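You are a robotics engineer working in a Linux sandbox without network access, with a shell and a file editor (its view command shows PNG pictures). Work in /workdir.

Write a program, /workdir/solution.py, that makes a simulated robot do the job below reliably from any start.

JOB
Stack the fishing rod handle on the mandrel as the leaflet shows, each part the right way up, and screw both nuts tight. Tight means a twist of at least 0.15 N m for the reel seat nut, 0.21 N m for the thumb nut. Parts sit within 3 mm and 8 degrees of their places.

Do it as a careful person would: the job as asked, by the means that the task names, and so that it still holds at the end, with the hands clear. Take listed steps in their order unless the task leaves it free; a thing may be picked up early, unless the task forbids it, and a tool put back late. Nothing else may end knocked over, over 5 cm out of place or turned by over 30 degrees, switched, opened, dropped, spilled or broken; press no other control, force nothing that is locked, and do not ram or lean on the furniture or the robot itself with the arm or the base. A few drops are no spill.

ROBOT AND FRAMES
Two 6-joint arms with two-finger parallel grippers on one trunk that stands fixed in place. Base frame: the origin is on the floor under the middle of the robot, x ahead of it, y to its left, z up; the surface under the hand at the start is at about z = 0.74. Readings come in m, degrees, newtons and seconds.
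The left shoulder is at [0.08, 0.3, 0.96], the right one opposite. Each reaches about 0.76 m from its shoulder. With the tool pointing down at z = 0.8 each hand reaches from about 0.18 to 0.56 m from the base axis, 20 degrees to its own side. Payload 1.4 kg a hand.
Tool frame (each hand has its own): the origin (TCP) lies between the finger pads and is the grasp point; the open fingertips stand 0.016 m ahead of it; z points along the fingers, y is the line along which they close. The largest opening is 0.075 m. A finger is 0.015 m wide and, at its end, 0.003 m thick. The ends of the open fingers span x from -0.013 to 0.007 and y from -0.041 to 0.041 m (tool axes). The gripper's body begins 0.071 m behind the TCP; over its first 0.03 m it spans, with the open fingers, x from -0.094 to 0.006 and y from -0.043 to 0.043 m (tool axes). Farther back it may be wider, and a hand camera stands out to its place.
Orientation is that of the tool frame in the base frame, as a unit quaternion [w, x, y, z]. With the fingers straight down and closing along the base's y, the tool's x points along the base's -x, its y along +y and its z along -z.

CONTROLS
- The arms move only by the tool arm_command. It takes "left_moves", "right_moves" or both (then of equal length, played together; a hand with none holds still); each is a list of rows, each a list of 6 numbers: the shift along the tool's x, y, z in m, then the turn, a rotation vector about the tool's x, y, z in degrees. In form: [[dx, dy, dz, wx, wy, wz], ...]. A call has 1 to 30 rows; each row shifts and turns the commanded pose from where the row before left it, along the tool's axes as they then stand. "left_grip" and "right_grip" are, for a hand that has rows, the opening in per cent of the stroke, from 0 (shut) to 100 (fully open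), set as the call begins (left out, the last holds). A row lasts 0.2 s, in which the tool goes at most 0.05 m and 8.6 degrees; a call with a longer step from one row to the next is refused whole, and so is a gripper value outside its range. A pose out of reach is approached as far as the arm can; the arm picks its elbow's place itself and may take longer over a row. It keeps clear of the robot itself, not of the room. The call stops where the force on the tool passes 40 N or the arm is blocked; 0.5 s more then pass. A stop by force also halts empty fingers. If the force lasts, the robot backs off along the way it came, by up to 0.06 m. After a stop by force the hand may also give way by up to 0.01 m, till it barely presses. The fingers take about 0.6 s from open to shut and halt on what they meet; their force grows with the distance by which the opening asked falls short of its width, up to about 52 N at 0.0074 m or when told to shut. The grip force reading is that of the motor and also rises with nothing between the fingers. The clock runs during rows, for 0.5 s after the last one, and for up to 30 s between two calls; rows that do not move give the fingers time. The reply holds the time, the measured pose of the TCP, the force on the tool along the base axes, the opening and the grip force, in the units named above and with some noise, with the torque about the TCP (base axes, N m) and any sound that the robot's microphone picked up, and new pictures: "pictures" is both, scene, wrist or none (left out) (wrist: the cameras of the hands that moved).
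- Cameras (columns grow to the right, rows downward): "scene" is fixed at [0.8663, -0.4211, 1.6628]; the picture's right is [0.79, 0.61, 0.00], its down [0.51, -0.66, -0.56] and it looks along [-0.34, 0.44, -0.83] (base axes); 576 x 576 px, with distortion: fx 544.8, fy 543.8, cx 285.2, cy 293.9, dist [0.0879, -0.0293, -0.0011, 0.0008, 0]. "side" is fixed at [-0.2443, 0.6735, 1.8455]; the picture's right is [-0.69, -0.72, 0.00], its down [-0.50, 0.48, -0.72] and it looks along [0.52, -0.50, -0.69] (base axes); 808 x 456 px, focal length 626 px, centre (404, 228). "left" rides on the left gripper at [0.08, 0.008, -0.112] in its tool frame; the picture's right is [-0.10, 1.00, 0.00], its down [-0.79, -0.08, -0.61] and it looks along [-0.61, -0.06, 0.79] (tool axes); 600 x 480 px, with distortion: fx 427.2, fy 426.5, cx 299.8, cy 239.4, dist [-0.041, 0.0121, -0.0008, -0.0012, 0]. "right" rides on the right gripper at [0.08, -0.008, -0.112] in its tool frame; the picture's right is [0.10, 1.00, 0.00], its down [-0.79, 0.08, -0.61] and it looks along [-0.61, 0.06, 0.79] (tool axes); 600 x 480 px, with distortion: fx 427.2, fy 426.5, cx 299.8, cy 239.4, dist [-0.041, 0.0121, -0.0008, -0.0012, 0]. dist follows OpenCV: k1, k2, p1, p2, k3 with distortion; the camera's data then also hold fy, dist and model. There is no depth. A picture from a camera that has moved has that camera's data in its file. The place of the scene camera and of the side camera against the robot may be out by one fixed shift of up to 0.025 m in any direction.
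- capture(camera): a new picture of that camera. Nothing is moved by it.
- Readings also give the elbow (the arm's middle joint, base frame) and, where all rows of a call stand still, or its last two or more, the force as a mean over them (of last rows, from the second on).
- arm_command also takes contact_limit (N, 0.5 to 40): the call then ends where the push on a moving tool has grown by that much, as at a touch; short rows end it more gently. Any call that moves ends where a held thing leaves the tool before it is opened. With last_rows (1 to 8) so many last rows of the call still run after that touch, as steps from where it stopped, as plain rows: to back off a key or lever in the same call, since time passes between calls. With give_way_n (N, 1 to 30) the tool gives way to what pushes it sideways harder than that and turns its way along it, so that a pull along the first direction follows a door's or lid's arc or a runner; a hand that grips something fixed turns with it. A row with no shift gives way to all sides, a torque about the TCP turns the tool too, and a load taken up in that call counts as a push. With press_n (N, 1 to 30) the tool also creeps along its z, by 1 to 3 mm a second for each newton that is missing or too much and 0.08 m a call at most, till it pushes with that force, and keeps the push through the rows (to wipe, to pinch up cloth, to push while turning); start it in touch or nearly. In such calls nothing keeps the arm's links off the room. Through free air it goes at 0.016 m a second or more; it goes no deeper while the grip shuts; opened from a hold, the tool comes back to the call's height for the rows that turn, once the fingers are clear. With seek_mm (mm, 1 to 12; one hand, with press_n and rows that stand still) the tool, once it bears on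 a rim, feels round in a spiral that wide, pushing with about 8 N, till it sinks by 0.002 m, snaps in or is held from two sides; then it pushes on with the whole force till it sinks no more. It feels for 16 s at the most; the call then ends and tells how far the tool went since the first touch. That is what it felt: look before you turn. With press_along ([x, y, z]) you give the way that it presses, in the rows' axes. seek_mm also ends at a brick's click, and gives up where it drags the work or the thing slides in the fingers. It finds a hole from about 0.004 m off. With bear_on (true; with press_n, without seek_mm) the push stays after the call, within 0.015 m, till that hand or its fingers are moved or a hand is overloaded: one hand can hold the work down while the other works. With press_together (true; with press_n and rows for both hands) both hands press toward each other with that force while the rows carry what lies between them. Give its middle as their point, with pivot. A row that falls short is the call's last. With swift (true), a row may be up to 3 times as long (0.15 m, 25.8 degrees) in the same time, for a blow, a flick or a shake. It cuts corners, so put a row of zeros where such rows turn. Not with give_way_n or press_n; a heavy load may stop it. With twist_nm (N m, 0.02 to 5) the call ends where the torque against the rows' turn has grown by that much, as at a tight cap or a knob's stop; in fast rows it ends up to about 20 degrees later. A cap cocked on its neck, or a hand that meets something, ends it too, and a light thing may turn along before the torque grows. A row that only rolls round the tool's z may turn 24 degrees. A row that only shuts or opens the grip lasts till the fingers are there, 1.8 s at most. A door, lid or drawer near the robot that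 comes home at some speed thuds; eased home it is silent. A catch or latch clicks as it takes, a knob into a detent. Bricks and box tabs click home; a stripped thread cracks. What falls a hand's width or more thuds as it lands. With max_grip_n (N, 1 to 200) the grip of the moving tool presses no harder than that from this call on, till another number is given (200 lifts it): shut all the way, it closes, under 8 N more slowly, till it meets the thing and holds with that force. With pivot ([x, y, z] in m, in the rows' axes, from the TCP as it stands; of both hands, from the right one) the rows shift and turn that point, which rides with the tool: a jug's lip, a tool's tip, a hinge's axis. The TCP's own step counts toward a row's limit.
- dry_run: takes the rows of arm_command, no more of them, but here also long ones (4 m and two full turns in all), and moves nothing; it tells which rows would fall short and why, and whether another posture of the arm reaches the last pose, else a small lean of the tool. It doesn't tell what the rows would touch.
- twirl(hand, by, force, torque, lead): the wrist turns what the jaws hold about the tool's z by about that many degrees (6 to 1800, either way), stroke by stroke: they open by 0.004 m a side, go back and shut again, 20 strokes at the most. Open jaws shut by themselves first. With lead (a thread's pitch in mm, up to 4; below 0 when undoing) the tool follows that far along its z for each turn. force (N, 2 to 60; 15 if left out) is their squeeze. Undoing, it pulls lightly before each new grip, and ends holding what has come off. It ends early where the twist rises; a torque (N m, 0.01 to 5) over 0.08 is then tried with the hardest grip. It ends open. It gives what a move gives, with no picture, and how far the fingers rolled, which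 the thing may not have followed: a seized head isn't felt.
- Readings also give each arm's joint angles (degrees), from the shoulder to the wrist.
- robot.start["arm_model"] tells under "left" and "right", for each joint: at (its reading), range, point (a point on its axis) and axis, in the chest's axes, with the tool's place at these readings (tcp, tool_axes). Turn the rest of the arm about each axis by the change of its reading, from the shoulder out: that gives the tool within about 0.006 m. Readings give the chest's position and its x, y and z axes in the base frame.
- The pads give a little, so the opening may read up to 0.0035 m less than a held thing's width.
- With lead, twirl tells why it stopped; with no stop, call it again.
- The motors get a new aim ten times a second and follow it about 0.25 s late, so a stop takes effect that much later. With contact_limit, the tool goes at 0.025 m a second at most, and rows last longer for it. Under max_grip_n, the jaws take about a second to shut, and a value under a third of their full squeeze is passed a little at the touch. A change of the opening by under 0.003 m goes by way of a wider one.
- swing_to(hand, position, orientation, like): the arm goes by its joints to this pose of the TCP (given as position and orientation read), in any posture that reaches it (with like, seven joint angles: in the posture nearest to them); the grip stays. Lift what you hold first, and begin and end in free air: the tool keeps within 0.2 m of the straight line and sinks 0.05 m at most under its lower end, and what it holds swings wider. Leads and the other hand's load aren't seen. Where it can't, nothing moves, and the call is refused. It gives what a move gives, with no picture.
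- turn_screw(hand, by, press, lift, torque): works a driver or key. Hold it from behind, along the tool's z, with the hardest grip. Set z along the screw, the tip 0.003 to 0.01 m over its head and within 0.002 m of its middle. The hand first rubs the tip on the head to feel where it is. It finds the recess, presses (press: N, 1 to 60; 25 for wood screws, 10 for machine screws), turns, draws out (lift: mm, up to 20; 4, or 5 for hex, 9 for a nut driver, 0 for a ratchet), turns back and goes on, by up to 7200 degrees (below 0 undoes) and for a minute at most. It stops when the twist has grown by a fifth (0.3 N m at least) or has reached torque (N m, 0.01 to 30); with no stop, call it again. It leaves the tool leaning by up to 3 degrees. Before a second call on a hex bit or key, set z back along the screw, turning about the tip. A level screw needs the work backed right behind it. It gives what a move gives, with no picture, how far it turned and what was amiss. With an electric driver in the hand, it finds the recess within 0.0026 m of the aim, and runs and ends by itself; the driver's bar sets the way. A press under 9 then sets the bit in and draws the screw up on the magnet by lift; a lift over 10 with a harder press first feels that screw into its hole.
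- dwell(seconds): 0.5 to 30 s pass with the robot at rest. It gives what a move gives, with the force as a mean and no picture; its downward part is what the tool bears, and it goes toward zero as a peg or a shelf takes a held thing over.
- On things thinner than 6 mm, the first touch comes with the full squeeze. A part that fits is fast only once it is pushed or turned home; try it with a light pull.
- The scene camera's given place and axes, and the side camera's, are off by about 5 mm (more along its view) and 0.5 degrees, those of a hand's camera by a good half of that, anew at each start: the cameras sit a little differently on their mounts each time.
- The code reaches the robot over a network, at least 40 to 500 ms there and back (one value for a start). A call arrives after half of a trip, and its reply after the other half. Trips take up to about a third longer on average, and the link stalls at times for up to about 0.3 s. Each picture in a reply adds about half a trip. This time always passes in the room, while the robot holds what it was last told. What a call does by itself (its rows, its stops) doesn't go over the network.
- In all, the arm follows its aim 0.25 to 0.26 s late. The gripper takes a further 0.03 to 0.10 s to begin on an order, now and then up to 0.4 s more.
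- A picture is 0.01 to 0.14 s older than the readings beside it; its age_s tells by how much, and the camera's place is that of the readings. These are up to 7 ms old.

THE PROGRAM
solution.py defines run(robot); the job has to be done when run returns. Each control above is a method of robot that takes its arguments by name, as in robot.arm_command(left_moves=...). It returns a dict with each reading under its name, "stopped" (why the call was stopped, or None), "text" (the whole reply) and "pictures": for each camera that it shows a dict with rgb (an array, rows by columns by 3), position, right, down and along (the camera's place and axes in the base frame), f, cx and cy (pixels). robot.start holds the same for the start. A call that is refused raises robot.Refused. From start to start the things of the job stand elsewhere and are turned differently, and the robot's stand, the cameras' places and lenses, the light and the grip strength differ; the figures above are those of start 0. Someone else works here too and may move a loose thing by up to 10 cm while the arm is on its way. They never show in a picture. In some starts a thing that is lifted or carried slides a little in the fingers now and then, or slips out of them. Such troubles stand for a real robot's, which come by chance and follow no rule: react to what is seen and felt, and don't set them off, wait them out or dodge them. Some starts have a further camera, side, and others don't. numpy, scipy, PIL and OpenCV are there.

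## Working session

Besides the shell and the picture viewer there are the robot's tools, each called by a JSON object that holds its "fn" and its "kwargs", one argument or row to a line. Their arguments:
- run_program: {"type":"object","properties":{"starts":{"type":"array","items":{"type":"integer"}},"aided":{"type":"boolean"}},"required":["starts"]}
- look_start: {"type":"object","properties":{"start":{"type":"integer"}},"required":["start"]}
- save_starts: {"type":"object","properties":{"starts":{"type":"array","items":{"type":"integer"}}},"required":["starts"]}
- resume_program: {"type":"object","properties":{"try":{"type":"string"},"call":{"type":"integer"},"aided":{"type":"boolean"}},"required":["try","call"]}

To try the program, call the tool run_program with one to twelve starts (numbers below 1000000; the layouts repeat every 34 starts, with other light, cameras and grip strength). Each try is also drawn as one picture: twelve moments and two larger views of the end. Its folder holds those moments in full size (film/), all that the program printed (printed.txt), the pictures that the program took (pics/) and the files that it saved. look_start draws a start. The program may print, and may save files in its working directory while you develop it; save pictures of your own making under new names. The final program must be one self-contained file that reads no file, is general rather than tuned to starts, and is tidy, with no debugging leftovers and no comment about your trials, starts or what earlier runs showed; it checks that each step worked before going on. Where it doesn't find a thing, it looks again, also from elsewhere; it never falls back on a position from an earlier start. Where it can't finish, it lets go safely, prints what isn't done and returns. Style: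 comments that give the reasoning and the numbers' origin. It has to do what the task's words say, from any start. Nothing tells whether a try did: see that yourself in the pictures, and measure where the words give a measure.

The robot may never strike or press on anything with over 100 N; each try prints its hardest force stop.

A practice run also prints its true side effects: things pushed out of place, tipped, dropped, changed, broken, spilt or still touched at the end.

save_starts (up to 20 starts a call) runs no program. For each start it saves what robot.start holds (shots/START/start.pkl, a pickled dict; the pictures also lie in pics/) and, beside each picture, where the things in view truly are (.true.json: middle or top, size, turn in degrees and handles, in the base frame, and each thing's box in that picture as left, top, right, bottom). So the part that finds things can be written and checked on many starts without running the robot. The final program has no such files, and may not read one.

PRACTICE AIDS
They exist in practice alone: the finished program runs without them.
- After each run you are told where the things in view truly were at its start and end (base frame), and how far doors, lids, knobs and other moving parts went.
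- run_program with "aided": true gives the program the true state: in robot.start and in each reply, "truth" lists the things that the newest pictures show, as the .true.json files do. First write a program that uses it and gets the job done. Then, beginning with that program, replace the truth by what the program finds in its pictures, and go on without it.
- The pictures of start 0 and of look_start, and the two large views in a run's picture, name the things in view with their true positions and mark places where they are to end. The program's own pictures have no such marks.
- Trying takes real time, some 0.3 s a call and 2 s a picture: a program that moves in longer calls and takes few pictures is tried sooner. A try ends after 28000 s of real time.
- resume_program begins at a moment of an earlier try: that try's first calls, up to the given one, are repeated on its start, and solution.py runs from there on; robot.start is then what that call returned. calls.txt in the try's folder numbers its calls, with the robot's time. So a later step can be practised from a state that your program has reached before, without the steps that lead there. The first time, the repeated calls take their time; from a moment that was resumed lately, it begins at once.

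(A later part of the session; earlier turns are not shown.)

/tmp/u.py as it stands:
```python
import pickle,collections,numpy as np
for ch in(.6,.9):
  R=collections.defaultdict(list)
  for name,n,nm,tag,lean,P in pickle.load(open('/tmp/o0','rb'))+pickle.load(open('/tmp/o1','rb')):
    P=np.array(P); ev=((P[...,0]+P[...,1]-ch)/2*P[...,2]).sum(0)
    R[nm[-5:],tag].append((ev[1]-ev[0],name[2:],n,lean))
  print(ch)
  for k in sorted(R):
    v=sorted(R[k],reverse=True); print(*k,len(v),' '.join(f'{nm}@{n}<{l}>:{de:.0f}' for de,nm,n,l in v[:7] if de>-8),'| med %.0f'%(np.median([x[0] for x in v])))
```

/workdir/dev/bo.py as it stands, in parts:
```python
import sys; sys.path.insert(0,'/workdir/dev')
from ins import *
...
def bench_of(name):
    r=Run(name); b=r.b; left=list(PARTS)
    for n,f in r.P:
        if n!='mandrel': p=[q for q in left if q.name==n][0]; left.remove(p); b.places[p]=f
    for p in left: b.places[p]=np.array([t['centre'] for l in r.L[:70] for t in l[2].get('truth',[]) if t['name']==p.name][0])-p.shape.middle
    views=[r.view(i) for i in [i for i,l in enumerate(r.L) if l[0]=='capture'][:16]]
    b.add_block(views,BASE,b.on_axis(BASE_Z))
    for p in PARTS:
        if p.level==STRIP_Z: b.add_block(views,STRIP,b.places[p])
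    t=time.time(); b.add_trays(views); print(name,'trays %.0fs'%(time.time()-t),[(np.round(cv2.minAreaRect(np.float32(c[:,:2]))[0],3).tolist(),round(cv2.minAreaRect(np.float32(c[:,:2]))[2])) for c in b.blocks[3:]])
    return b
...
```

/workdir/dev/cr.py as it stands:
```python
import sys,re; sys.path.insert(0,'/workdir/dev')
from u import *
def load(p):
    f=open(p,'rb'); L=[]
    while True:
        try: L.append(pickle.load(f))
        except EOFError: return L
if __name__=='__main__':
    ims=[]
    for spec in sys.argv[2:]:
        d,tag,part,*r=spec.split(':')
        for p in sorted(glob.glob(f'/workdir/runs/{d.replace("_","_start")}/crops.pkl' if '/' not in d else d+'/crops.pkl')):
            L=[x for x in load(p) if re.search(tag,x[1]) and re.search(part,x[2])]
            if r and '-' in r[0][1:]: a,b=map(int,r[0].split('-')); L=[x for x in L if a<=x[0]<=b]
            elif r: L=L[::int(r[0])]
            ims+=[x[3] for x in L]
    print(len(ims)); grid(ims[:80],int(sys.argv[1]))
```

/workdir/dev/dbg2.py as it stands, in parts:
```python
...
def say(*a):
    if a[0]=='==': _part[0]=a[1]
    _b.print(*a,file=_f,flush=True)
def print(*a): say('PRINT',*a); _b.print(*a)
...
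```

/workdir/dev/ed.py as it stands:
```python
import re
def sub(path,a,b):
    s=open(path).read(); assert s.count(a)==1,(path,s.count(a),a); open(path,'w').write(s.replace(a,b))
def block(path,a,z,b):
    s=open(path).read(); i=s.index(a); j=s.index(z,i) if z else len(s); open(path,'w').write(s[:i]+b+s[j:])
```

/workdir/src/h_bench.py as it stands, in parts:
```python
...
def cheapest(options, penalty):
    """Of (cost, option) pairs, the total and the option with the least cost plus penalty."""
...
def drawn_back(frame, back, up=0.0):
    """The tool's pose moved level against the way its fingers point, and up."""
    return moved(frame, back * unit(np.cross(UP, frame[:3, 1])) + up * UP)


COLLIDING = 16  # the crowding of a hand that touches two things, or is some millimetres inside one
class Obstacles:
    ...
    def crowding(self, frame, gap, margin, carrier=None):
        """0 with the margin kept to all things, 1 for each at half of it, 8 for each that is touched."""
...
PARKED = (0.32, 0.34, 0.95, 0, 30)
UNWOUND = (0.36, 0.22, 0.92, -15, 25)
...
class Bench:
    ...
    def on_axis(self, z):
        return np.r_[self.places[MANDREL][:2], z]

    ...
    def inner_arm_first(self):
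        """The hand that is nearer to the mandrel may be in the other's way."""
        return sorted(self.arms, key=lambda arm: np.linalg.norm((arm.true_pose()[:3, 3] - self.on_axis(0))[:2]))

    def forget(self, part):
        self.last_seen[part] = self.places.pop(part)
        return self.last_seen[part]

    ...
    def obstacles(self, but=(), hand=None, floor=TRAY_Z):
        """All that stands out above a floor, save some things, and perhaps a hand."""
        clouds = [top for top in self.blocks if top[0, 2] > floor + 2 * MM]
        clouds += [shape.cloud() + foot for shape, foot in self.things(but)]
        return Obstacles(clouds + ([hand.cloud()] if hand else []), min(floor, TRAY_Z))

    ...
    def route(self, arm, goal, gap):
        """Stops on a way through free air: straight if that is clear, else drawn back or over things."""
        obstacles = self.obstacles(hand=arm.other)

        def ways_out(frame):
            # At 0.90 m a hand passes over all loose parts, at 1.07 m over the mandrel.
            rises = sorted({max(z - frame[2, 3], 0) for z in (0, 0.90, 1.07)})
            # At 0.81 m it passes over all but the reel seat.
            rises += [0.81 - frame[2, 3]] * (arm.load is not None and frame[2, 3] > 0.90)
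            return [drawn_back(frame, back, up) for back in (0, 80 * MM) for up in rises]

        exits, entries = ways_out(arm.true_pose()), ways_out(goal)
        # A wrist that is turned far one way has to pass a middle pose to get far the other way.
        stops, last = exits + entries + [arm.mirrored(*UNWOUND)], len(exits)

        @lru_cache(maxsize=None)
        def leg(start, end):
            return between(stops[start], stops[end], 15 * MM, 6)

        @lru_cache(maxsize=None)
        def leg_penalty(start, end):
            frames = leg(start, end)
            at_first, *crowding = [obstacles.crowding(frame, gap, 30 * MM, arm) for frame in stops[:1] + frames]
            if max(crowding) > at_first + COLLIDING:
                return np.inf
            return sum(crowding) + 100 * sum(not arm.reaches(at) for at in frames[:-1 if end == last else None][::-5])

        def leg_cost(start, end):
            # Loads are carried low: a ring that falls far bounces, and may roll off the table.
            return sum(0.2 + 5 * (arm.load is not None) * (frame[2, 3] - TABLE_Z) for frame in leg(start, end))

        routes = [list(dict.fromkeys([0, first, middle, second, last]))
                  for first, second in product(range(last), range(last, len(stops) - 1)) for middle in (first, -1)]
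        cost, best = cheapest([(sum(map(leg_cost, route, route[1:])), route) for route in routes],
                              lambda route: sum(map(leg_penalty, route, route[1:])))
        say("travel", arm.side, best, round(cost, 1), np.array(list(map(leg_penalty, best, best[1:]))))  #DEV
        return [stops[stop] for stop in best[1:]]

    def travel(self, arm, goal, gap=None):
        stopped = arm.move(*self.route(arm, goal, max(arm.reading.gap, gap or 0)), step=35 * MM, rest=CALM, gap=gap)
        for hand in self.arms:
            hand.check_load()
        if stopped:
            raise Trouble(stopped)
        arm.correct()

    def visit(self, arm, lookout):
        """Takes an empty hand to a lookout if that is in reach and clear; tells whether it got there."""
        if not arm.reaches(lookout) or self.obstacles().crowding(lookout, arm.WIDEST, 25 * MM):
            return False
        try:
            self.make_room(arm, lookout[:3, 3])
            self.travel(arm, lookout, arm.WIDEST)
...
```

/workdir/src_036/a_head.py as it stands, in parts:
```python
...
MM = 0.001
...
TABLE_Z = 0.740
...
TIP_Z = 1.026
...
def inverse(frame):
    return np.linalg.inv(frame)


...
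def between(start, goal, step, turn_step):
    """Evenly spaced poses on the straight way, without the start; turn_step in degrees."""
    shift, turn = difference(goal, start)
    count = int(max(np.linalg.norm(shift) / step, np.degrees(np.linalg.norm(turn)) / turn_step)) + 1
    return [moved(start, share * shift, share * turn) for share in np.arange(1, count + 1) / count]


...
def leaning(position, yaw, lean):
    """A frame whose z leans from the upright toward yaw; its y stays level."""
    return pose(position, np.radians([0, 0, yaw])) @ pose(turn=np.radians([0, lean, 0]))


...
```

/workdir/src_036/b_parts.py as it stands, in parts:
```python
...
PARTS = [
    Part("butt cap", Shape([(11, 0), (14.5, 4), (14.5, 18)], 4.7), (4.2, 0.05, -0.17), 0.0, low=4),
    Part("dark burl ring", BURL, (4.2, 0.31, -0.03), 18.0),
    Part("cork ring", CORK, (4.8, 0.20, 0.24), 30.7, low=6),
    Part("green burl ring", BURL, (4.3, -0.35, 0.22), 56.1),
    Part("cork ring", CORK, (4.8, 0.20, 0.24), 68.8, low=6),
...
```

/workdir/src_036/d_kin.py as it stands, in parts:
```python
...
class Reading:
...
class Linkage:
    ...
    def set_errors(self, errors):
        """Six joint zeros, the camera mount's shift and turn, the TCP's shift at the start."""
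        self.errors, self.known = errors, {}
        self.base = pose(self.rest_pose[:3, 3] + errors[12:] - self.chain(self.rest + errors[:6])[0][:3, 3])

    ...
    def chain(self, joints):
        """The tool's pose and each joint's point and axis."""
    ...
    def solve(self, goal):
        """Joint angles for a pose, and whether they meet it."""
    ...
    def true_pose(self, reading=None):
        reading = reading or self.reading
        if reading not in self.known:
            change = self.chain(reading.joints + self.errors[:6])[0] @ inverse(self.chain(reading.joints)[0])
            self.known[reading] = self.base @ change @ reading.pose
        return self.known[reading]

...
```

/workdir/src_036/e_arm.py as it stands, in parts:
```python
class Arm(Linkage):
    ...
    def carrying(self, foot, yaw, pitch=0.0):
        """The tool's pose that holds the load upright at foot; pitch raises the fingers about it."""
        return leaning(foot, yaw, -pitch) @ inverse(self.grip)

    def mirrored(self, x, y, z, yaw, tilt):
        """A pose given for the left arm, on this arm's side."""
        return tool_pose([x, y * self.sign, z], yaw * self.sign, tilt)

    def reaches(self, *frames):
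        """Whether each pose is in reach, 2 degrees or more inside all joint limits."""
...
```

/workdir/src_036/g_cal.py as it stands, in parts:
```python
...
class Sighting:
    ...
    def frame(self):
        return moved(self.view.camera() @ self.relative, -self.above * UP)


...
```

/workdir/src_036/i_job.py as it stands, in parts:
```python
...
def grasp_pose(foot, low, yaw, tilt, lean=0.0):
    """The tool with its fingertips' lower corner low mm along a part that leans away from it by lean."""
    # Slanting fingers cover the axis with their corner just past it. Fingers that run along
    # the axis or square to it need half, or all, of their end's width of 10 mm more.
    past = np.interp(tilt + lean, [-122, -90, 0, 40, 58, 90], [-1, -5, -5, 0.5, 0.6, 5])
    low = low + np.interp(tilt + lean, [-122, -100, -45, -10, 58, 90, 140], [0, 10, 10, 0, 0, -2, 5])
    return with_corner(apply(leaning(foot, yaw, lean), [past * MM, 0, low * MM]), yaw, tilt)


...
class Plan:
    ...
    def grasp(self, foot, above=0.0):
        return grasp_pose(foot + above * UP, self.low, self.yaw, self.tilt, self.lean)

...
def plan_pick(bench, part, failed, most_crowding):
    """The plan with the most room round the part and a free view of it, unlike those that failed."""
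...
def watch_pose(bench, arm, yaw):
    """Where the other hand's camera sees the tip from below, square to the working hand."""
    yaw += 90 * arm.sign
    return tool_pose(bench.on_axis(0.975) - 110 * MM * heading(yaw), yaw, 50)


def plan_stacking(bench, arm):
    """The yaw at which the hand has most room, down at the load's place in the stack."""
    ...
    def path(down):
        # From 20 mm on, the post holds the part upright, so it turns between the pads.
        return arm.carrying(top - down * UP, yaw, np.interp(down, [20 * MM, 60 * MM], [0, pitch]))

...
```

```bash
cd /workdir && cat > /tmp/e.py <<'E'
import sys; sys.path.insert(0,'/workdir/dev')
from ed import *
B='src/h_bench.py'
block(B,'            # Loads are carried low','        routes = [list','''            # A load crosses the bench low: from a height it would scatter the other parts, or roll away.
            first, second = stops[start][:3, 3], stops[end][:3, 3]
            exposure = np.hypot(*(second - first)[:2]) * ((first[2] + second[2]) / 2 - TABLE_Z)
            return 0.2 * len(leg(start, end)) + 300 * exposure * (arm.load is not None)

''')
sub('dev/bo.py',"    for p in left: b.places[p]=np.array([t['centre'] for l in r.L[:70] for t in l[2].get('truth',[]) if t['name']==p.name][0])-p.shape.middle","    for p in left: b.places[p]=np.array([float(x) for x in re.findall(r'-?\\d+\\.?\\d*',[e[3] for e in r.events if e[0]=='inspect'][0])][2:5])/1e3-p.shape.middle")
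E
python3 /tmp/e.py; cat > dev/fp.py <<'E'
import sys; sys.path.insert(0,'/workdir/dev')
from bo import *
out=[]
rp.say=lambda *a: out.append(a)
for name in sys.argv[1:]:
    b=bench_of(name); s=''; t=time.time()
    def put(a,T):
        j=a.solve(T)[0]; a.reading=Reading(a.chain(j)[0],j,.03,0,0)
    for a in b.arms: a.set_errors(np.zeros(15)); put(a,a.mirrored(*PARKED))
    for p in PARTS:
        pl=plan_pick(b,p,[],6.5); a=pl.arm; f=b.forget(p); a.load=p; a.grip=inverse(pl.grasp(f))@leaning(f,pl.yaw,0); put(a,pl.grasp(f,.045))
        if np.linalg.norm((a.other.true_pose()[:3,3]-f)[:2])<.24: put(a.other,a.other.mirrored(*PARKED))
        yaw=plan_stacking(b,a)
        if b.inner_arm_first()[0] is not a: put(a.other,watch_pose(b,a,yaw))
        R=b.route(a,a.carrying(b.on_axis(TIP_Z+.02),yaw),.03); put(a.other,watch_pose(b,a,yaw))
        s+=f' {p.name.split()[0][:4]}:'+'>'.join(f'{T[2,3]*100:.0f}' for T in R[:-1])+f'/{out[-1][-1].sum():.0f}'
        b.places[p]=b.on_axis(p.home_z); a.load=None; put(a,drawn_back(a.carrying(b.places[p],yaw),.04,.025))
    print(s,round(time.time()-t),flush=True)
E
export OMP_NUM_THREADS=1; (timeout 550 python3 dev/fp.py 036_38 036_39 036_42 036_43 > /tmp/f1.txt 2>&1 &) ; timeout 550 python3 dev/fp.py 036_45 036_46 036_47 036_49 > /tmp/f2.txt 2>&1; sleep 8; cat /tmp/f1.txt /tmp/f2.txt | grep -v trays
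```

```text
Traceback (most recent call last):
  File "/workdir/dev/fp.py", line 15, in <module>
    R=b.route(a,a.carrying(b.on_axis(TIP_Z+.02),yaw),.03); put(a.other,watch_pose(b,a,yaw))
  File "/workdir/src/h_bench.py", line 117, in route
    exits, entries = ways_out(arm.true_pose()), ways_out(goal)
                     ~~~~~~~~^^^^^^^^^^^^^^^^^
  File "/workdir/src/h_bench.py", line 114, in ways_out
    rises += [0.81 - frame[2, 3]] * (arm.load is not None and frame[2, 3] > 0.90)
             ~~~~~~~~~~~~~~~~~~~~~^~~~~~~~~~~~~~~~~~~~~~~~~~~~~~~~~~~~~~~~~~~~~~~
TypeError: can't multiply sequence by non-int of type 'numpy.bool'
Traceback (most recent call last):
  File "/workdir/dev/fp.py", line 15, in <module>
    R=b.route(a,a.carrying(b.on_axis(TIP_Z+.02),yaw),.03); put(a.other,watch_pose(b,a,yaw))
  File "/workdir/src/h_bench.py", line 117, in route
    exits, entries = ways_out(arm.true_pose()), ways_out(goal)
                     ~~~~~~~~^^^^^^^^^^^^^^^^^
  File "/workdir/src/h_bench.py", line 114, in ways_out
    rises += [0.81 - frame[2, 3]] * (arm.load is not None and frame[2, 3] > 0.90)
             ~~~~~~~~~~~~~~~~~~~~~^~~~~~~~~~~~~~~~~~~~~~~~~~~~~~~~~~~~~~~~~~~~~~~
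TypeError: can't multiply sequence by non-int of type 'numpy.bool'
```

```bash
cd /workdir && cat > /tmp/e.py <<'E'
import sys; sys.path.insert(0,'/workdir/dev')
from ed import *
B='src/h_bench.py'
block(B,'            # At 0.90 m a hand','        exits, entries','''            # A hand passes over the rings at 0.82 m, the reel seat at 0.90 m and the mandrel at 1.07 m.
            rises = [z - frame[2, 3] for z in (0.82, 0.90, 1.07)]
            rises = [0.0] + (rises if arm.load else [rise for rise in rises[1:] if rise > 0])
            return [drawn_back(frame, back, up) for back in (0, 80 * MM) for up in rises]

''')
E
python3 /tmp/e.py; export OMP_NUM_THREADS=1; (timeout 550 python3 dev/fp.py 036_38 036_39 036_42 036_43 > /tmp/f1.txt 2>&1 &) ; timeout 550 python3 dev/fp.py 036_45 036_46 036_47 036_49 > /tmp/f2.txt 2>&1; sleep 8; cat /tmp/f1.txt /tmp/f2.txt | grep -v trays
```

```text
 butt:107/1 dark:107/5 cork:107/1 gree:107/1 cork:92>107/1 red:107/7 trim:106/2 reel:/6 wood:107/1 slid:107/4 cush:106/3 reel:106/2 tape:106/2 wind:106/2 clam:106/3 thum:107/1 37
 butt:107/1 dark:107/8 cork:107/1 gree:106/2 cork:107/1 red:106/2 trim:106/2 reel:/7 wood:108/1 slid:107/6 cush:106/3 reel:106/2 tape:106/2 wind:106/2 clam:106/3 thum:90>107/111 39
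 butt:107/1 dark:107/7 cork:107/1 gree:107>107/1 cork:82>107/7 red:90>107/6 trim:106/2 reel:/5 wood:108/1 slid:107/5 cush:81>106/3 reel:107/7 tape:106/2 wind:106/2 clam:81>106/3 thum:107/1 33
 butt:107/1 dark:107/6 cork:107/1 gree:90>107/7 cork:107/7 red:107/10 trim:106/2 reel:82/7 wood:107/2 slid:107/5 cush:106/3 reel:106/2 tape:82>107/8 wind:106/2 clam:106/3 thum:107/1 32
 butt:107/1 dark:107/7 cork:107/1 gree:107/1 cork:107/1 red:106/2 trim:106/2 reel:/6 wood:107/2 slid:107/5 cush:107/2 reel:106/2 tape:106/2 wind:106/2 clam:106/3 thum:106/1 39
 butt:107/1 dark:107/6 cork:107/1 gree:90>107/6 cork:82>107/7 red:90>107/5 trim:106/2 reel:/7 wood:107/2 slid:107/5 cush:106/3 reel:106/2 tape:107/9 wind:106/2 clam:106/3 thum:107/1 34
 butt:107>107/1 dark:107/7 cork:107/1 gree:81>106/2 cork:107/8 red:90>107/6 trim:106/2 reel:/6 wood:107/2 slid:107/4 cush:106/3 reel:106/2 tape:82>107/9 wind:107/6 clam:106/3 thum:107>107/1 31
 butt:106/1 dark:107/6 cork:107/1 gree:106/1 cork:107/6 red:107/8 trim:106/2 reel:/6 wood:107/1 slid:107/6 cush:106/3 reel:106/2 tape:106/2 wind:106/2 clam:106/3 thum:107/1 32
```

```bash
cd /workdir && cat > /tmp/e.py <<'E'
import sys; sys.path.insert(0,'/workdir/dev')
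from ed import *
B='src/h_bench.py'
block(B,'        def ways_out(frame):','    def travel(','''        # A wrist that is turned far one way has to pass a middle pose to get far the other way.
        anchors = {"here": arm.true_pose(), "goal": goal, "middle": arm.mirrored(*UNWOUND)}
        here, there, unwound = ((anchor, 0, 0) for anchor in anchors)

        def frame_at(stop):
            anchor, back, rise = stop
            return drawn_back(anchors[anchor], back, rise)

        def ways_out(anchor):
            # A hand passes over the rings at 0.82 m, the reel seat at 0.90 m and the mandrel at 1.07 m.
            heights = (0.82, 0.90, 1.07) if arm.load else (0.90, 1.07)
            for rise in [0] + [z - anchors[anchor][2, 3] for z in heights]:
                if rise >= 0:
                    yield from ([(anchor, back, rise)] for back in (0, 80 * MM))
                elif arm.load:
                    yield [(anchor, 80 * MM, 0), (anchor, 80 * MM, rise)]

        @lru_cache(maxsize=None)
        def leg(start, end):
            return between(frame_at(start), frame_at(end), 15 * MM, 6)

        def leg_cost(start, end):
            # A load crosses the bench low: from a height it would scatter the other parts, or roll away.
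            first, second = frame_at(start)[:3, 3], frame_at(end)[:3, 3]
            exposure = np.hypot(*(second - first)[:2]) * ((first[2] + second[2]) / 2 - TABLE_Z)
            return 0.2 * len(leg(start, end)) + 400 * exposure * (arm.load is not None)

        @lru_cache(maxsize=None)
        def leg_penalty(start, end):
            frames = leg(start, end)
            at_first, *crowding = [obstacles.crowding(frame, gap, 30 * MM, arm) for frame in [frame_at(here)] + frames]
            if max(crowding) > at_first + COLLIDING:
                return np.inf
            return sum(crowding) + 100 * sum(not arm.reaches(at) for at in frames[:-1 if end == there else None][::-5])

        routes = [list(dict.fromkeys([here, *out, *middle, *into[::-1], there]))
                  for out, middle, into in product(ways_out("here"), ([], [unwound]), ways_out("goal"))]
        best = cheapest([(sum(map(leg_cost, route, route[1:])), route) for route in routes],
                        lambda route: sum(map(leg_penalty, route, route[1:])))[1]
        say("travel", arm.side, [round(frame_at(stop)[2, 3], 2).item() for stop in best], np.array(list(map(leg_penalty, best, best[1:]))))  #DEV
        return [frame_at(stop) for stop in best[1:]]

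''')
sub(B,'obstacles = self.obstacles(hand=arm.other)\n\n','obstacles = self.obstacles(hand=arm.other)\n')
E
python3 /tmp/e.py; export OMP_NUM_THREADS=1; (timeout 550 python3 dev/fp.py 036_38 036_39 036_42 > /tmp/f1.txt 2>&1 &) ; timeout 550 python3 dev/fp.py 036_45 036_47 036_49 > /tmp/f2.txt 2>&1; sleep 8; cat /tmp/f1.txt /tmp/f2.txt | grep -v trays | sed 's/>10[56]//g'
```

```text
 butt:82/1 dark:82>82/2 cork:82>107/1 gree:82/1 cork:82>107/2 red:82/2 trim:82/2 reel:90>109/1 wood:82>108/1 slid:82/2 cush:82/3 reel:82/2 tape:82/2 wind:82/2 clam:82/3 thum:82/1 12
 butt:82/1 dark:82>82/2 cork:82>107/1 gree:82/2 cork:82>107/2 red:90/7 trim:82/2 reel:90>109/1 wood:82>108/1 slid:82/2 cush:82/3 reel:82/2 tape:82/2 wind:82/2 clam:82/3 thum:90>107/111 20
 butt:82/2 dark:82>82/2 cork:82>107/1 gree:82/3 cork:82>107/2 red:90>107/6 trim:82/2 reel:82>109/5 wood:82>108/1 slid:82/2 cush:82/3 reel:82/2 tape:82/2 wind:82/2 clam:82/3 thum:82/1 14
 butt:82>82/2 dark:82>82/2 cork:82>107/2 gree:90/1 cork:82>107/2 red:82>82/3 trim:82/2 reel:90>109/1 wood:107/2 slid:82/2 cush:82/3 reel:82/2 tape:82/2 wind:82/2 clam:82/3 thum:82/1 16
 butt:82/3 dark:82>82/4 cork:82>107/2 gree:81>82/4 cork:82>107/1 red:82>107/10 trim:82/2 reel:90>109/1 wood:107/2 slid:82/2 cush:82/3 reel:82/2 tape:81>82/2 wind:82/2 clam:82/3 thum:107/1 13
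 butt:82>82/2 dark:82>82/4 cork:82>82>107/2 gree:90/2 cork:82>82>107/3 red:82>82/4 trim:82/2 reel:90>109/1 wood:82>108/1 slid:82/2 cush:82/3 reel:82/2 tape:82/2 wind:82/2 clam:82/3 thum:82/1 12
```

```bash
cd /workdir && cat > /tmp/e.py <<'E'
import sys; sys.path.insert(0,'/workdir/dev')
from ed import *
J='src/i_job.py'
sub(J,'''    low = low + np.interp(''','''    # Corners that close short of the axis squeeze a cone out ahead of them.
    past += 0.7 * (0 <= low < 1)
    low = low + np.interp(''')
E
python3 /tmp/e.py; sh dev/build.sh
```

```text
(no output)
```

{"fn": "run_program", "kwargs": {
  "starts": [50,51,52,53,54,55,73,74,75,78]
}}

```text
start 50: the program ran to its end; ended at 1363 s after 765 calls; force stops 0; side effects: none; picture: runs/037_start50/film.png
truly, at the start (base frame, m): butt cap middle [0.536, 0.202, 0.758], turned -89.0 degrees; dark burl ring middle [0.623, 0.334, 0.755], turned -89.0 degrees; cork ring middle [0.535, 0.267, 0.762], turned -89.0 degrees; green burl ring middle [0.626, 0.204, 0.755], turned -89.0 degrees; cork ring middle [0.533, 0.332, 0.762], turned -89.0 degrees; red burl ring middle [0.625, 0.269, 0.755], turned -89.0 degrees; trim ring middle [0.366, -0.213, 0.753], turned -69.0 degrees; reel seat middle [0.473, -0.242, 0.793], turned -69.0 degrees; wooden insert middle [0.376, 0.15, 0.759], turned -96.0 degrees; sliding hood middle [0.389, -0.274, 0.755], turned -69.0 degrees; cushion ring middle [0.396, -0.132, 0.759], turned -69.0 degrees; tapered foregrip middle [0.58, 0.268, 0.764], turned -89.0 degrees; winding check middle [0.408, -0.197, 0.753], turned -69.0 degrees; clamp washer middle [0.343, -0.152, 0.758], turned -69.0 degrees; reel seat nut middle [0.453, -0.18, 0.754], turned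 -69.0 degrees; thumb nut middle [0.4, 0.018, 0.747], turned -91.0 degrees
truly, at the end (base frame, m): butt cap middle [0.5, 0.06, 0.773], turned -93.0 degrees; dark burl ring middle [0.5, 0.06, 0.788], turned -91.0 degrees; cork ring middle [0.5, 0.06, 0.807], turned -115.0 degrees; green burl ring middle [0.5, 0.06, 0.826], turned -133.0 degrees; cork ring middle [0.5, 0.06, 0.845], turned -122.0 degrees; red burl ring middle [0.5, 0.06, 0.864], turned -96.0 degrees; trim ring middle [0.5, 0.06, 0.875], turned -52.0 degrees; reel seat middle [0.5, 0.06, 0.923], turned -31.0 degrees; wooden insert middle [0.5, 0.06, 0.914], turned -103.0 degrees; sliding hood middle [0.5, 0.06, 0.939], turned -34.0 degrees; cushion ring middle [0.5, 0.06, 0.948], turned -51.0 degrees; tapered foregrip middle [0.5, 0.06, 0.982], turned -106.0 degrees; winding check middle [0.5, 0.06, 1.001], turned -36.0 degrees; clamp washer middle [0.5, 0.06, 1.007], turned -69.0 degrees; reel seat nut middle [0.5, 0.06, 0.955], turned -62.0 degrees; thumb nut middle [0.5, 0.06, 1.014], turned 178.0 degrees
green burl ring: it isn't where it was
All parts are stacked and both nuts are tight.

start 51: the program ran to its end; ended at 1310 s after 774 calls; force stops 0; side effects: none; picture: runs/037_start51/film.png
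truly, at the start (base frame, m): butt cap middle [0.383, 0.259, 0.758], turned -89.0 degrees; dark burl ring middle [0.471, 0.391, 0.755], turned -89.0 degrees; cork ring middle [0.382, 0.324, 0.762], turned -89.0 degrees; green burl ring middle [0.473, 0.261, 0.755], turned -89.0 degrees; cork ring middle [0.381, 0.389, 0.762], turned -89.0 degrees; red burl ring middle [0.472, 0.326, 0.755], turned -89.0 degrees; trim ring middle [0.418, -0.205, 0.753], turned -80.0 degrees; reel seat middle [0.518, -0.253, 0.793], turned -80.0 degrees; wooden insert middle [0.426, 0.169, 0.759], turned -112.0 degrees; sliding hood middle [0.43, -0.269, 0.755], turned -80.0 degrees; cushion ring middle [0.463, -0.131, 0.759], turned -80.0 degrees; tapered foregrip middle [0.427, 0.325, 0.764], turned -89.0 degrees; winding check middle [0.463, -0.197, 0.753], turned -80.0 degrees; clamp washer middle [0.407, -0.141, 0.758], turned -80.0 degrees; reel seat nut middle [0.51, -0.188, 0.754], turned -80.0 degrees; thumb nut middle [0.452, -0.046, 0.747], turned -69.0 degrees
truly, at the end (base frame, m): butt cap middle [0.501, 0.06, 0.773], turned -104.0 degrees; dark burl ring middle [0.5, 0.06, 0.788], turned -140.0 degrees; cork ring middle [0.5, 0.06, 0.845], turned -123.0 degrees; green burl ring middle [0.5, 0.06, 0.826], turned -126.0 degrees; cork ring middle [0.5, 0.06, 0.807], turned -136.0 degrees; red burl ring middle [0.5, 0.06, 0.864], turned -138.0 degrees; trim ring middle [0.5, 0.06, 0.875], turned -68.0 degrees; reel seat middle [0.5, 0.06, 0.923], turned -66.0 degrees; wooden insert middle [0.5, 0.06, 0.914], turned -170.0 degrees; sliding hood middle [0.5, 0.06, 0.939], turned -67.0 degrees; cushion ring middle [0.5, 0.06, 0.948], turned -79.0 degrees; tapered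 foregrip middle [0.5, 0.06, 0.982], turned -122.0 degrees; winding check middle [0.5, 0.06, 1.001], turned -67.0 degrees; clamp washer middle [0.5, 0.06, 1.007], turned -54.0 degrees; reel seat nut middle [0.5, 0.06, 0.955], turned -100.0 degrees; thumb nut middle [0.5, 0.06, 1.014], turned -173.0 degrees
All parts are stacked and both nuts are tight.

start 52: the program ran to its end; ended at 1386 s after 839 calls; force stops 0; side effects: none; picture: runs/037_start52/film.png
truly, at the start (base frame, m): butt cap middle [0.54, 0.221, 0.758], turned -82.0 degrees; dark burl ring middle [0.611, 0.362, 0.755], turned -82.0 degrees; cork ring middle [0.531, 0.285, 0.762], turned -82.0 degrees; green burl ring middle [0.629, 0.233, 0.755], turned -82.0 degrees; cork ring middle [0.522, 0.349, 0.762], turned -82.0 degrees; red burl ring middle [0.62, 0.298, 0.755], turned -82.0 degrees; trim ring middle [0.396, -0.188, 0.753], turned -110.0 degrees; reel seat middle [0.458, -0.28, 0.793], turned -110.0 degrees; wooden insert middle [0.352, 0.113, 0.759], turned -89.0 degrees; sliding hood middle [0.373, -0.249, 0.755], turned -110.0 degrees; cushion ring middle [0.471, -0.146, 0.759], turned -110.0 degrees; tapered foregrip middle [0.576, 0.291, 0.764], turned -82.0 degrees; winding check middle [0.438, -0.203, 0.753], turned -110.0 degrees; clamp washer middle [0.418, -0.127, 0.758], turned -110.0 degrees; reel seat nut middle [0.483, -0.22, 0.754], turned -110.0 degrees; thumb nut middle [0.41, 0.054, 0.747], turned -113.0 degrees
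truly, at the end (base frame, m): butt cap middle [0.5, 0.06, 0.773], turned -111.0 degrees; dark burl ring middle [0.5, 0.06, 0.788], turned -113.0 degrees; cork ring middle [0.5, 0.06, 0.807], turned -107.0 degrees; green burl ring middle [0.501, 0.06, 0.826], turned -91.0 degrees; cork ring middle [0.501, 0.06, 0.845], turned -117.0 degrees; red burl ring middle [0.5, 0.06, 0.864], turned -138.0 degrees; trim ring middle [0.501, 0.06, 0.875], turned -89.0 degrees; reel seat middle [0.5, 0.06, 0.923], turned -77.0 degrees; wooden insert middle [0.5, 0.06, 0.914], turned -81.0 degrees; sliding hood middle [0.5, 0.06, 0.939], turned -90.0 degrees; tapered foregrip middle [0.5, 0.06, 0.982], turned -141.0 degrees; winding check middle [0.5, 0.06, 1.001], turned -111.0 degrees; clamp washer middle [0.5, 0.06, 1.007], turned -48.0 degrees; reel seat nut middle [0.5, 0.06, 0.955], turned -98.0 degrees; thumb nut middle [0.5, 0.06, 1.014], turned 117.0 degrees; fittings board middle [0.438, -0.203, 0.752], turned -110.0 degrees
green burl ring: it left the fingers
red burl ring: it isn't where it was
tapered foregrip: it isn't where it was
winding check: the fingers didn't close on it
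All parts are stacked and both nuts are tight.

start 53: the program ran to its end; ended at 1163 s after 757 calls; force stops 0; side effects: none; picture: runs/037_start53/film.png
truly, at the start (base frame, m): butt cap middle [0.425, 0.254, 0.758], turned -104.0 degrees; dark burl ring middle [0.543, 0.359, 0.755], turned -104.0 degrees; cork ring middle [0.44, 0.317, 0.762], turned -104.0 degrees; green burl ring middle [0.512, 0.232, 0.755], turned -104.0 degrees; cork ring middle [0.455, 0.38, 0.762], turned -104.0 degrees; red burl ring middle [0.528, 0.296, 0.755], turned -104.0 degrees; trim ring middle [0.445, -0.203, 0.753], turned -84.0 degrees; reel seat middle [0.541, -0.258, 0.793], turned -84.0 degrees; wooden insert middle [0.401, 0.137, 0.759], turned -78.0 degrees; sliding hood middle [0.452, -0.268, 0.755], turned -84.0 degrees; cushion ring middle [0.495, -0.132, 0.759], turned -84.0 degrees; tapered foregrip middle [0.484, 0.306, 0.764], turned -104.0 degrees; winding check middle [0.49, -0.198, 0.753], turned -84.0 degrees; clamp washer middle [0.438, -0.138, 0.758], turned -84.0 degrees; reel seat nut middle [0.537, -0.193, 0.754], turned -84.0 degrees; thumb nut middle [0.419, 0.077, 0.747], turned -82.0 degrees
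truly, at the end (base frame, m): butt cap middle [0.5, 0.06, 0.773], turned -115.0 degrees; dark burl ring middle [0.5, 0.06, 0.788], turned -138.0 degrees; cork ring middle [0.5, 0.06, 0.807], turned -137.0 degrees; green burl ring middle [0.5, 0.06, 0.826], turned -125.0 degrees; cork ring middle [0.5, 0.06, 0.845], turned -136.0 degrees; red burl ring middle [0.5, 0.06, 0.864], turned -139.0 degrees; trim ring middle [0.5, 0.06, 0.875], turned -60.0 degrees; reel seat middle [0.5, 0.06, 0.923], turned -70.0 degrees; wooden insert middle [0.5, 0.061, 0.914], turned -95.0 degrees; sliding hood middle [0.5, 0.06, 0.939], turned -82.0 degrees; cushion ring middle [0.5, 0.06, 0.948], turned -90.0 degrees; tapered foregrip middle [0.5, 0.06, 0.982], turned -135.0 degrees; winding check middle [0.5, 0.06, 1.001], turned -68.0 degrees; clamp washer middle [0.5, 0.06, 1.007], turned -50.0 degrees; reel seat nut middle [0.5, 0.06, 0.955], turned -110.0 degrees; thumb nut middle [0.5, 0.06, 1.014], turned 178.0 degrees
All parts are stacked and both nuts are tight.

start 54: the program ran to its end; ended at 1370 s after 825 calls; force stops 0; side effects: none; picture: runs/037_start54/film.png
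truly, at the start (base frame, m): butt cap middle [0.537, 0.204, 0.758], turned -72.0 degrees; dark burl ring middle [0.582, 0.355, 0.755], turned -72.0 degrees; cork ring middle [0.517, 0.265, 0.762], turned -72.0 degrees; green burl ring middle [0.622, 0.231, 0.755], turned -72.0 degrees; cork ring middle [0.497, 0.327, 0.762], turned -72.0 degrees; red burl ring middle [0.602, 0.293, 0.755], turned -72.0 degrees; trim ring middle [0.497, -0.264, 0.753], turned -79.0 degrees; reel seat middle [0.598, -0.31, 0.793], turned -79.0 degrees; wooden insert middle [0.517, 0.121, 0.759], turned -111.0 degrees; sliding hood middle [0.51, -0.328, 0.755], turned -79.0 degrees; cushion ring middle [0.54, -0.189, 0.759], turned -79.0 degrees; tapered foregrip middle [0.56, 0.279, 0.764], turned -72.0 degrees; winding check middle [0.541, -0.255, 0.753], turned -79.0 degrees; clamp washer middle [0.484, -0.2, 0.758], turned -79.0 degrees; reel seat nut middle [0.588, -0.246, 0.754], turned -79.0 degrees; thumb nut middle [0.429, -0.042, 0.747], turned -70.0 degrees
truly, at the end (base frame, m): butt cap middle [0.55, 0.01, 0.773], turned -98.0 degrees; dark burl ring middle [0.55, 0.01, 0.788], turned -104.0 degrees; cork ring middle [0.55, 0.01, 0.807], turned -104.0 degrees; green burl ring middle [0.55, 0.01, 0.826], turned -104.0 degrees; cork ring middle [0.55, 0.01, 0.845], turned -104.0 degrees; red burl ring middle [0.55, 0.01, 0.864], turned -102.0 degrees; trim ring middle [0.551, 0.01, 0.875], turned -52.0 degrees; reel seat middle [0.55, 0.01, 0.923], turned -65.0 degrees; wooden insert middle [0.551, 0.01, 0.914], turned -142.0 degrees; sliding hood middle [0.551, 0.01, 0.939], turned -67.0 degrees; cushion ring middle [0.55, 0.011, 0.948], turned -89.0 degrees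; tapered foregrip middle [0.55, 0.01, 0.982], turned -103.0 degrees; winding check middle [0.55, 0.01, 1.001], turned -43.0 degrees; clamp washer middle [0.55, 0.01, 1.007], turned -53.0 degrees; reel seat nut middle [0.55, 0.01, 0.955], turned -91.0 degrees; thumb nut middle [0.55, 0.01, 1.014], turned -177.0 degrees
red burl ring: it isn't where it was
All parts are stacked and both nuts are tight.

start 55: the program ran to its end; ended at 1293 s after 751 calls; force stops 0; side effects: none; picture: runs/037_start55/film.png
truly, at the start (base frame, m): butt cap middle [0.532, 0.255, 0.758], turned -101.0 degrees; dark burl ring middle [0.645, 0.365, 0.755], turned -101.0 degrees; cork ring middle [0.544, 0.318, 0.762], turned -101.0 degrees; green burl ring middle [0.62, 0.237, 0.755], turned -101.0 degrees; cork ring middle [0.557, 0.382, 0.762], turned -101.0 degrees; red burl ring middle [0.633, 0.301, 0.755], turned -101.0 degrees; trim ring middle [0.347, -0.181, 0.753], turned -113.0 degrees; reel seat middle [0.404, -0.276, 0.793], turned -113.0 degrees; wooden insert middle [0.399, 0.087, 0.759], turned -111.0 degrees; sliding hood middle [0.321, -0.241, 0.755], turned -113.0 degrees; cushion ring middle [0.425, -0.144, 0.759], turned -113.0 degrees; tapered foregrip middle [0.588, 0.31, 0.764], turned -101.0 degrees; winding check middle [0.388, -0.199, 0.753], turned -113.0 degrees; clamp washer middle [0.373, -0.121, 0.758], turned -113.0 degrees; reel seat nut middle [0.432, -0.218, 0.754], turned -113.0 degrees; thumb nut middle [0.364, 0.019, 0.747], turned -118.0 degrees
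truly, at the end (base frame, m): butt cap middle [0.5, 0.06, 0.773], turned -137.0 degrees; dark burl ring middle [0.5, 0.06, 0.788], turned -138.0 degrees; cork ring middle [0.5, 0.06, 0.807], turned -136.0 degrees; green burl ring middle [0.5, 0.06, 0.826], turned -126.0 degrees; cork ring middle [0.5, 0.06, 0.845], turned -138.0 degrees; red burl ring middle [0.5, 0.06, 0.864], turned -138.0 degrees; trim ring middle [0.501, 0.06, 0.875], turned -115.0 degrees; reel seat middle [0.5, 0.06, 0.923], turned -67.0 degrees; wooden insert middle [0.5, 0.06, 0.914], turned -104.0 degrees; sliding hood middle [0.5, 0.061, 0.939], turned -141.0 degrees; cushion ring middle [0.5, 0.06, 0.948], turned -55.0 degrees; tapered foregrip middle [0.5, 0.06, 0.982], turned -136.0 degrees; winding check middle [0.5, 0.06, 1.001], turned -111.0 degrees; clamp washer middle [0.5, 0.061, 1.006], turned -49.0 degrees; reel seat nut middle [0.5, 0.06, 0.955], turned -116.0 degrees; thumb nut middle [0.5, 0.06, 1.014], turned 149.0 degrees
winding check: it left the fingers
All parts are stacked and both nuts are tight.

start 73: the program ran to its end; ended at 1247 s after 817 calls; force stops 0; side effects: none; picture: runs/037_start73/film.png
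truly, at the start (base frame, m): butt cap middle [0.438, 0.244, 0.758], turned -98.0 degrees; dark burl ring middle [0.545, 0.36, 0.755], turned -98.0 degrees; cork ring middle [0.447, 0.308, 0.762], turned -98.0 degrees; green burl ring middle [0.527, 0.231, 0.755], turned -98.0 degrees; cork ring middle [0.456, 0.372, 0.762], turned -98.0 degrees; red burl ring middle [0.536, 0.296, 0.755], turned -98.0 degrees; trim ring middle [0.468, -0.2, 0.753], turned -77.0 degrees; reel seat middle [0.571, -0.243, 0.793], turned -77.0 degrees; wooden insert middle [0.382, 0.06, 0.759], turned -69.0 degrees; sliding hood middle [0.483, -0.263, 0.755], turned -77.0 degrees; cushion ring middle [0.509, -0.124, 0.759], turned -77.0 degrees; tapered foregrip middle [0.491, 0.302, 0.764], turned -98.0 degrees; winding check middle [0.512, -0.19, 0.753], turned -77.0 degrees; clamp washer middle [0.453, -0.137, 0.758], turned -77.0 degrees; reel seat nut middle [0.559, -0.179, 0.754], turned -77.0 degrees; thumb nut middle [0.581, 0.027, 0.747], turned -78.0 degrees
truly, at the end (base frame, m): butt cap middle [0.5, 0.06, 0.773], turned -118.0 degrees; dark burl ring middle [0.5, 0.06, 0.788], turned -138.0 degrees; cork ring middle [0.5, 0.06, 0.845], turned -132.0 degrees; green burl ring middle [0.5, 0.06, 0.826], turned -127.0 degrees; cork ring middle [0.5, 0.06, 0.807], turned -138.0 degrees; red burl ring middle [0.5, 0.06, 0.864], turned -136.0 degrees; trim ring middle [0.5, 0.06, 0.875], turned -48.0 degrees; reel seat middle [0.5, 0.06, 0.923], turned -32.0 degrees; wooden insert middle [0.5, 0.06, 0.914], turned -63.0 degrees; sliding hood middle [0.5, 0.06, 0.939], turned -34.0 degrees; cushion ring middle [0.5, 0.06, 0.948], turned -47.0 degrees; tapered foregrip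 middle [0.5, 0.06, 0.982], turned -135.0 degrees; winding check middle [0.5, 0.06, 1.001], turned -66.0 degrees; clamp washer middle [0.5, 0.059, 1.006], turned -55.0 degrees; reel seat nut middle [0.5, 0.06, 0.955], turned -63.0 degrees; thumb nut middle [0.5, 0.06, 1.014], turned -180.0 degrees
winding check: the fingers didn't close on it
winding check: it left the fingers
All parts are stacked and both nuts are tight.

start 74: the program ran to its end; ended at 1267 s after 747 calls; force stops 0; side effects: none; picture: runs/037_start74/film.png
truly, at the start (base frame, m): butt cap middle [0.408, 0.272, 0.758], turned -110.0 degrees; dark burl ring middle [0.537, 0.363, 0.755], turned -110.0 degrees; cork ring middle [0.43, 0.333, 0.762], turned -110.0 degrees; green burl ring middle [0.493, 0.241, 0.755], turned -110.0 degrees; cork ring middle [0.453, 0.394, 0.762], turned -110.0 degrees; red burl ring middle [0.515, 0.302, 0.755], turned -110.0 degrees; trim ring middle [0.467, -0.211, 0.753], turned -70.0 degrees; reel seat middle [0.574, -0.242, 0.793], turned -70.0 degrees; wooden insert middle [0.351, 0.04, 0.759], turned -52.0 degrees; sliding hood middle [0.489, -0.272, 0.755], turned -70.0 degrees; cushion ring middle [0.499, -0.13, 0.759], turned -70.0 degrees; tapered foregrip middle [0.473, 0.317, 0.764], turned -110.0 degrees; winding check middle [0.51, -0.196, 0.753], turned -70.0 degrees; clamp washer middle [0.445, -0.149, 0.758], turned -70.0 degrees; reel seat nut middle [0.555, -0.179, 0.754], turned -70.0 degrees; thumb nut middle [0.582, 0.019, 0.747], turned -78.0 degrees
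truly, at the end (base frame, m): butt cap middle [0.5, 0.06, 0.773], turned -135.0 degrees; dark burl ring middle [0.5, 0.06, 0.788], turned -138.0 degrees; cork ring middle [0.5, 0.06, 0.845], turned -139.0 degrees; green burl ring middle [0.5, 0.06, 0.826], turned -135.0 degrees; cork ring middle [0.5, 0.06, 0.807], turned -138.0 degrees; red burl ring middle [0.5, 0.06, 0.864], turned 151.0 degrees; trim ring middle [0.5, 0.06, 0.875], turned -38.0 degrees; reel seat middle [0.5, 0.06, 0.923], turned -31.0 degrees; wooden insert middle [0.5, 0.06, 0.914], turned -25.0 degrees; sliding hood middle [0.5, 0.06, 0.939], turned -33.0 degrees; cushion ring middle [0.5, 0.059, 0.948], turned -54.0 degrees; tapered foregrip middle [0.5, 0.06, 0.982], turned -139.0 degrees; winding check middle [0.5, 0.06, 1.001], turned -34.0 degrees; clamp washer middle [0.5, 0.06, 1.007], turned -54.0 degrees; reel seat nut middle [0.5, 0.06, 0.955], turned -57.0 degrees; thumb nut middle [0.5, 0.06, 1.014], turned 148.0 degrees
red burl ring: it left the fingers
All parts are stacked and both nuts are tight.

start 75: the program ran to its end; ended at 1413 s after 857 calls; force stops 0; side effects: none; picture: runs/037_start75/film.png
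truly, at the start (base frame, m): butt cap middle [0.463, 0.295, 0.758], turned -113.0 degrees; dark burl ring middle [0.596, 0.379, 0.755], turned -113.0 degrees; cork ring middle [0.488, 0.355, 0.762], turned -113.0 degrees; green burl ring middle [0.545, 0.26, 0.755], turned -113.0 degrees; cork ring middle [0.514, 0.415, 0.762], turned -113.0 degrees; red burl ring middle [0.571, 0.32, 0.755], turned -113.0 degrees; trim ring middle [0.429, -0.212, 0.753], turned -102.0 degrees; reel seat middle [0.503, -0.295, 0.793], turned -102.0 degrees; wooden insert middle [0.352, 0.081, 0.759], turned -124.0 degrees; sliding hood middle [0.415, -0.276, 0.755], turned -102.0 degrees; cushion ring middle [0.499, -0.161, 0.759], turned -102.0 degrees; tapered foregrip middle [0.529, 0.337, 0.764], turned -113.0 degrees; winding check middle [0.473, -0.222, 0.753], turned -102.0 degrees; clamp washer middle [0.443, -0.149, 0.758], turned -102.0 degrees; reel seat nut middle [0.52, -0.232, 0.754], turned -102.0 degrees; thumb nut middle [0.402, -0.011, 0.747], turned -109.0 degrees
truly, at the end (base frame, m): butt cap middle [0.5, 0.06, 0.773], turned -150.0 degrees; dark burl ring middle [0.5, 0.06, 0.788], turned -149.0 degrees; cork ring middle [0.5, 0.06, 0.845], turned -150.0 degrees; green burl ring middle [0.5, 0.06, 0.826], turned 150.0 degrees; cork ring middle [0.5, 0.06, 0.807], turned -141.0 degrees; red burl ring middle [0.5, 0.06, 0.864], turned 140.0 degrees; trim ring middle [0.5, 0.06, 0.875], turned -67.0 degrees; reel seat middle [0.5, 0.06, 0.923], turned -66.0 degrees; wooden insert middle [0.5, 0.06, 0.914], turned -136.0 degrees; sliding hood middle [0.5, 0.061, 0.939], turned -93.0 degrees; cushion ring middle [0.5, 0.061, 0.948], turned -81.0 degrees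; tapered foregrip middle [0.499, 0.06, 0.982], turned -140.0 degrees; winding check middle [0.5, 0.06, 1.001], turned -77.0 degrees; clamp washer middle [0.5, 0.06, 1.007], turned -51.0 degrees; reel seat nut middle [0.5, 0.06, 0.955], turned -98.0 degrees; thumb nut middle [0.5, 0.06, 1.014], turned 143.0 degrees
green burl ring: it isn't where it was
reel seat: it is upside down
reel seat: it isn't where it was
winding check: it left the fingers
All parts are stacked and both nuts are tight.

start 78: the program ran to its end; ended at 1210 s after 770 calls; force stops 0; side effects: none; picture: runs/037_start78/film.png
truly, at the start (base frame, m): butt cap middle [0.534, 0.216, 0.758], turned -86.0 degrees; dark burl ring middle [0.615, 0.352, 0.755], turned -86.0 degrees; cork ring middle [0.53, 0.281, 0.762], turned -86.0 degrees; green burl ring middle [0.623, 0.222, 0.755], turned -86.0 degrees; cork ring middle [0.526, 0.346, 0.762], turned -86.0 degrees; red burl ring middle [0.619, 0.287, 0.755], turned -86.0 degrees; trim ring middle [0.419, -0.213, 0.753], turned -68.0 degrees; reel seat middle [0.526, -0.239, 0.793], turned -68.0 degrees; wooden insert middle [0.429, 0.186, 0.759], turned -66.0 degrees; sliding hood middle [0.443, -0.273, 0.755], turned -68.0 degrees; cushion ring middle [0.447, -0.131, 0.759], turned -68.0 degrees; tapered foregrip middle [0.575, 0.284, 0.764], turned -86.0 degrees; winding check middle [0.46, -0.196, 0.753], turned -68.0 degrees; clamp washer middle [0.394, -0.152, 0.758], turned -68.0 degrees; reel seat nut middle [0.505, -0.178, 0.754], turned -68.0 degrees; thumb nut middle [0.343, 0.019, 0.747], turned -55.0 degrees
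truly, at the end (base frame, m): butt cap middle [0.5, 0.06, 0.773], turned -139.0 degrees; dark burl ring middle [0.5, 0.06, 0.788], turned -100.0 degrees; cork ring middle [0.5, 0.06, 0.845], turned -106.0 degrees; green burl ring middle [0.5, 0.06, 0.826], turned -100.0 degrees; cork ring middle [0.5, 0.06, 0.807], turned -120.0 degrees; red burl ring middle [0.5, 0.06, 0.864], turned -100.0 degrees; trim ring middle [0.5, 0.06, 0.875], turned -32.0 degrees; reel seat middle [0.5, 0.06, 0.923], turned -31.0 degrees; wooden insert middle [0.501, 0.06, 0.914], turned -77.0 degrees; sliding hood middle [0.5, 0.06, 0.939], turned -33.0 degrees; cushion ring middle [0.501, 0.06, 0.948], turned -54.0 degrees; tapered foregrip middle [0.5, 0.06, 0.982], turned -107.0 degrees; winding check middle [0.5, 0.06, 1.001], turned -34.0 degrees; clamp washer middle [0.5, 0.06, 1.007], turned -53.0 degrees; reel seat nut middle [0.5, 0.06, 0.955], turned -47.0 degrees; thumb nut middle [0.5, 0.06, 1.014], turned -147.0 degrees
butt cap: it isn't where it was
winding check: it left the fingers
All parts are stacked and both nuts are tight.
```

```bash
cd /workdir; cp -r src src_037; python3 dev/ev.py '037_*' | cut -c1-260; grep -h "^measure" runs/037_start75/out.txt | sed -n 8,11p; python3 dev/cr.py 8 037_75:.:"reel seat":265-312 036_45:.:hood:324-372
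```

```text
# 037_start50
 I63:.80(624,269,0)
burl ring@148 l-12/52 !153isn't where was I166:.79(544,246,0) l18/52
# 037_start51
# 037_start52
 I63:.80(620,295,0)
burl ring@145 l-6/52 !154left f. I166:.78(422,99,0) l0/52
burl ring@213 l-18/40 !218isn't where was I232:.79(621,295,0) l30/40
 foregrip@542 l0/52 !544isn't where was I556:.40(455,-296,85) I565:.37(482,-218,116) I571:.29(470,-140,97) I577:.35(579,315,96) I585:.80(576,318,0) l30/52
ing check@612 r0/52 !622f. didn't close  I634:.76(487,-187,0) r42/52
# 037_start53
# 037_start54
 I63:.77(602,293,0)
burl ring@188 l-60/52 !193isn't where was I206:.75(602,293,0) l12/49p2
# 037_start55
ing check@529 r0/52 !554left f. I571:.32(288,-263,96)
# 037_start73
ing check@532 r0/52 !543f. didn't close  I557:.77(501,-190,0) r30/52 !585left f. I601:.36(570,-237,89) I605:.38(496,47,28) I611:.41(496,-120,85)
thumb nut@632 r24/40p10 I662:.70(340,-58,0) l0/52
# 037_start74
burl ring@183 l78/52 !193left f. I205:.84(425,101,0) l6/52
# 037_start75
burl ring@138 l0/52 !143isn't where was I155:.76(498,306,0) l54/52
reel seat@256 r0/52 !269is upside down r-30/58<-180>p4 !275isn't where was I287:.63(584,-312,95) r-18/10<95>
ing check@635 r0/52 !658left f. I673:.29(529,-264,64) I681:.35(494,-292,91) I687:.44(371,-284,61)
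# 037_start78
 I63:.81(622,285,0)
butt cap@70 l0/52 !75isn't where was I89:.74(574,220,0) l42/49
ing check@546 r0/52 !556left f. I569:.75(448,-199,0) r-30/52
measure [89.5 88.8 91.4 87.  88.2] [ 1.2 -1.3  0.4  0.3] [-0.6 -0.3 -1.8] [-1.1  0.5 -0. ]
measure [42.9 65.7 37.3 32.  35.1] [ 0.  -0.   0.4  0.3] [ 1.6  1.5 -2.1] [ 4.6 -5.7 -0. ]
measure [83.2 86.7 81.4 88.6 77.6] [ 1.4 -1.4  0.6  0.4] [-3.9 -3.1 -0.3] [ 0.7 -0.6  0. ]
measure [78.  86.7 70.9 88.8 75.3] [-0.3  0.3  0.4  0.3] [ 0.   0.3 -0.7] [ 0.1 -0.4 -0. ]
26
```

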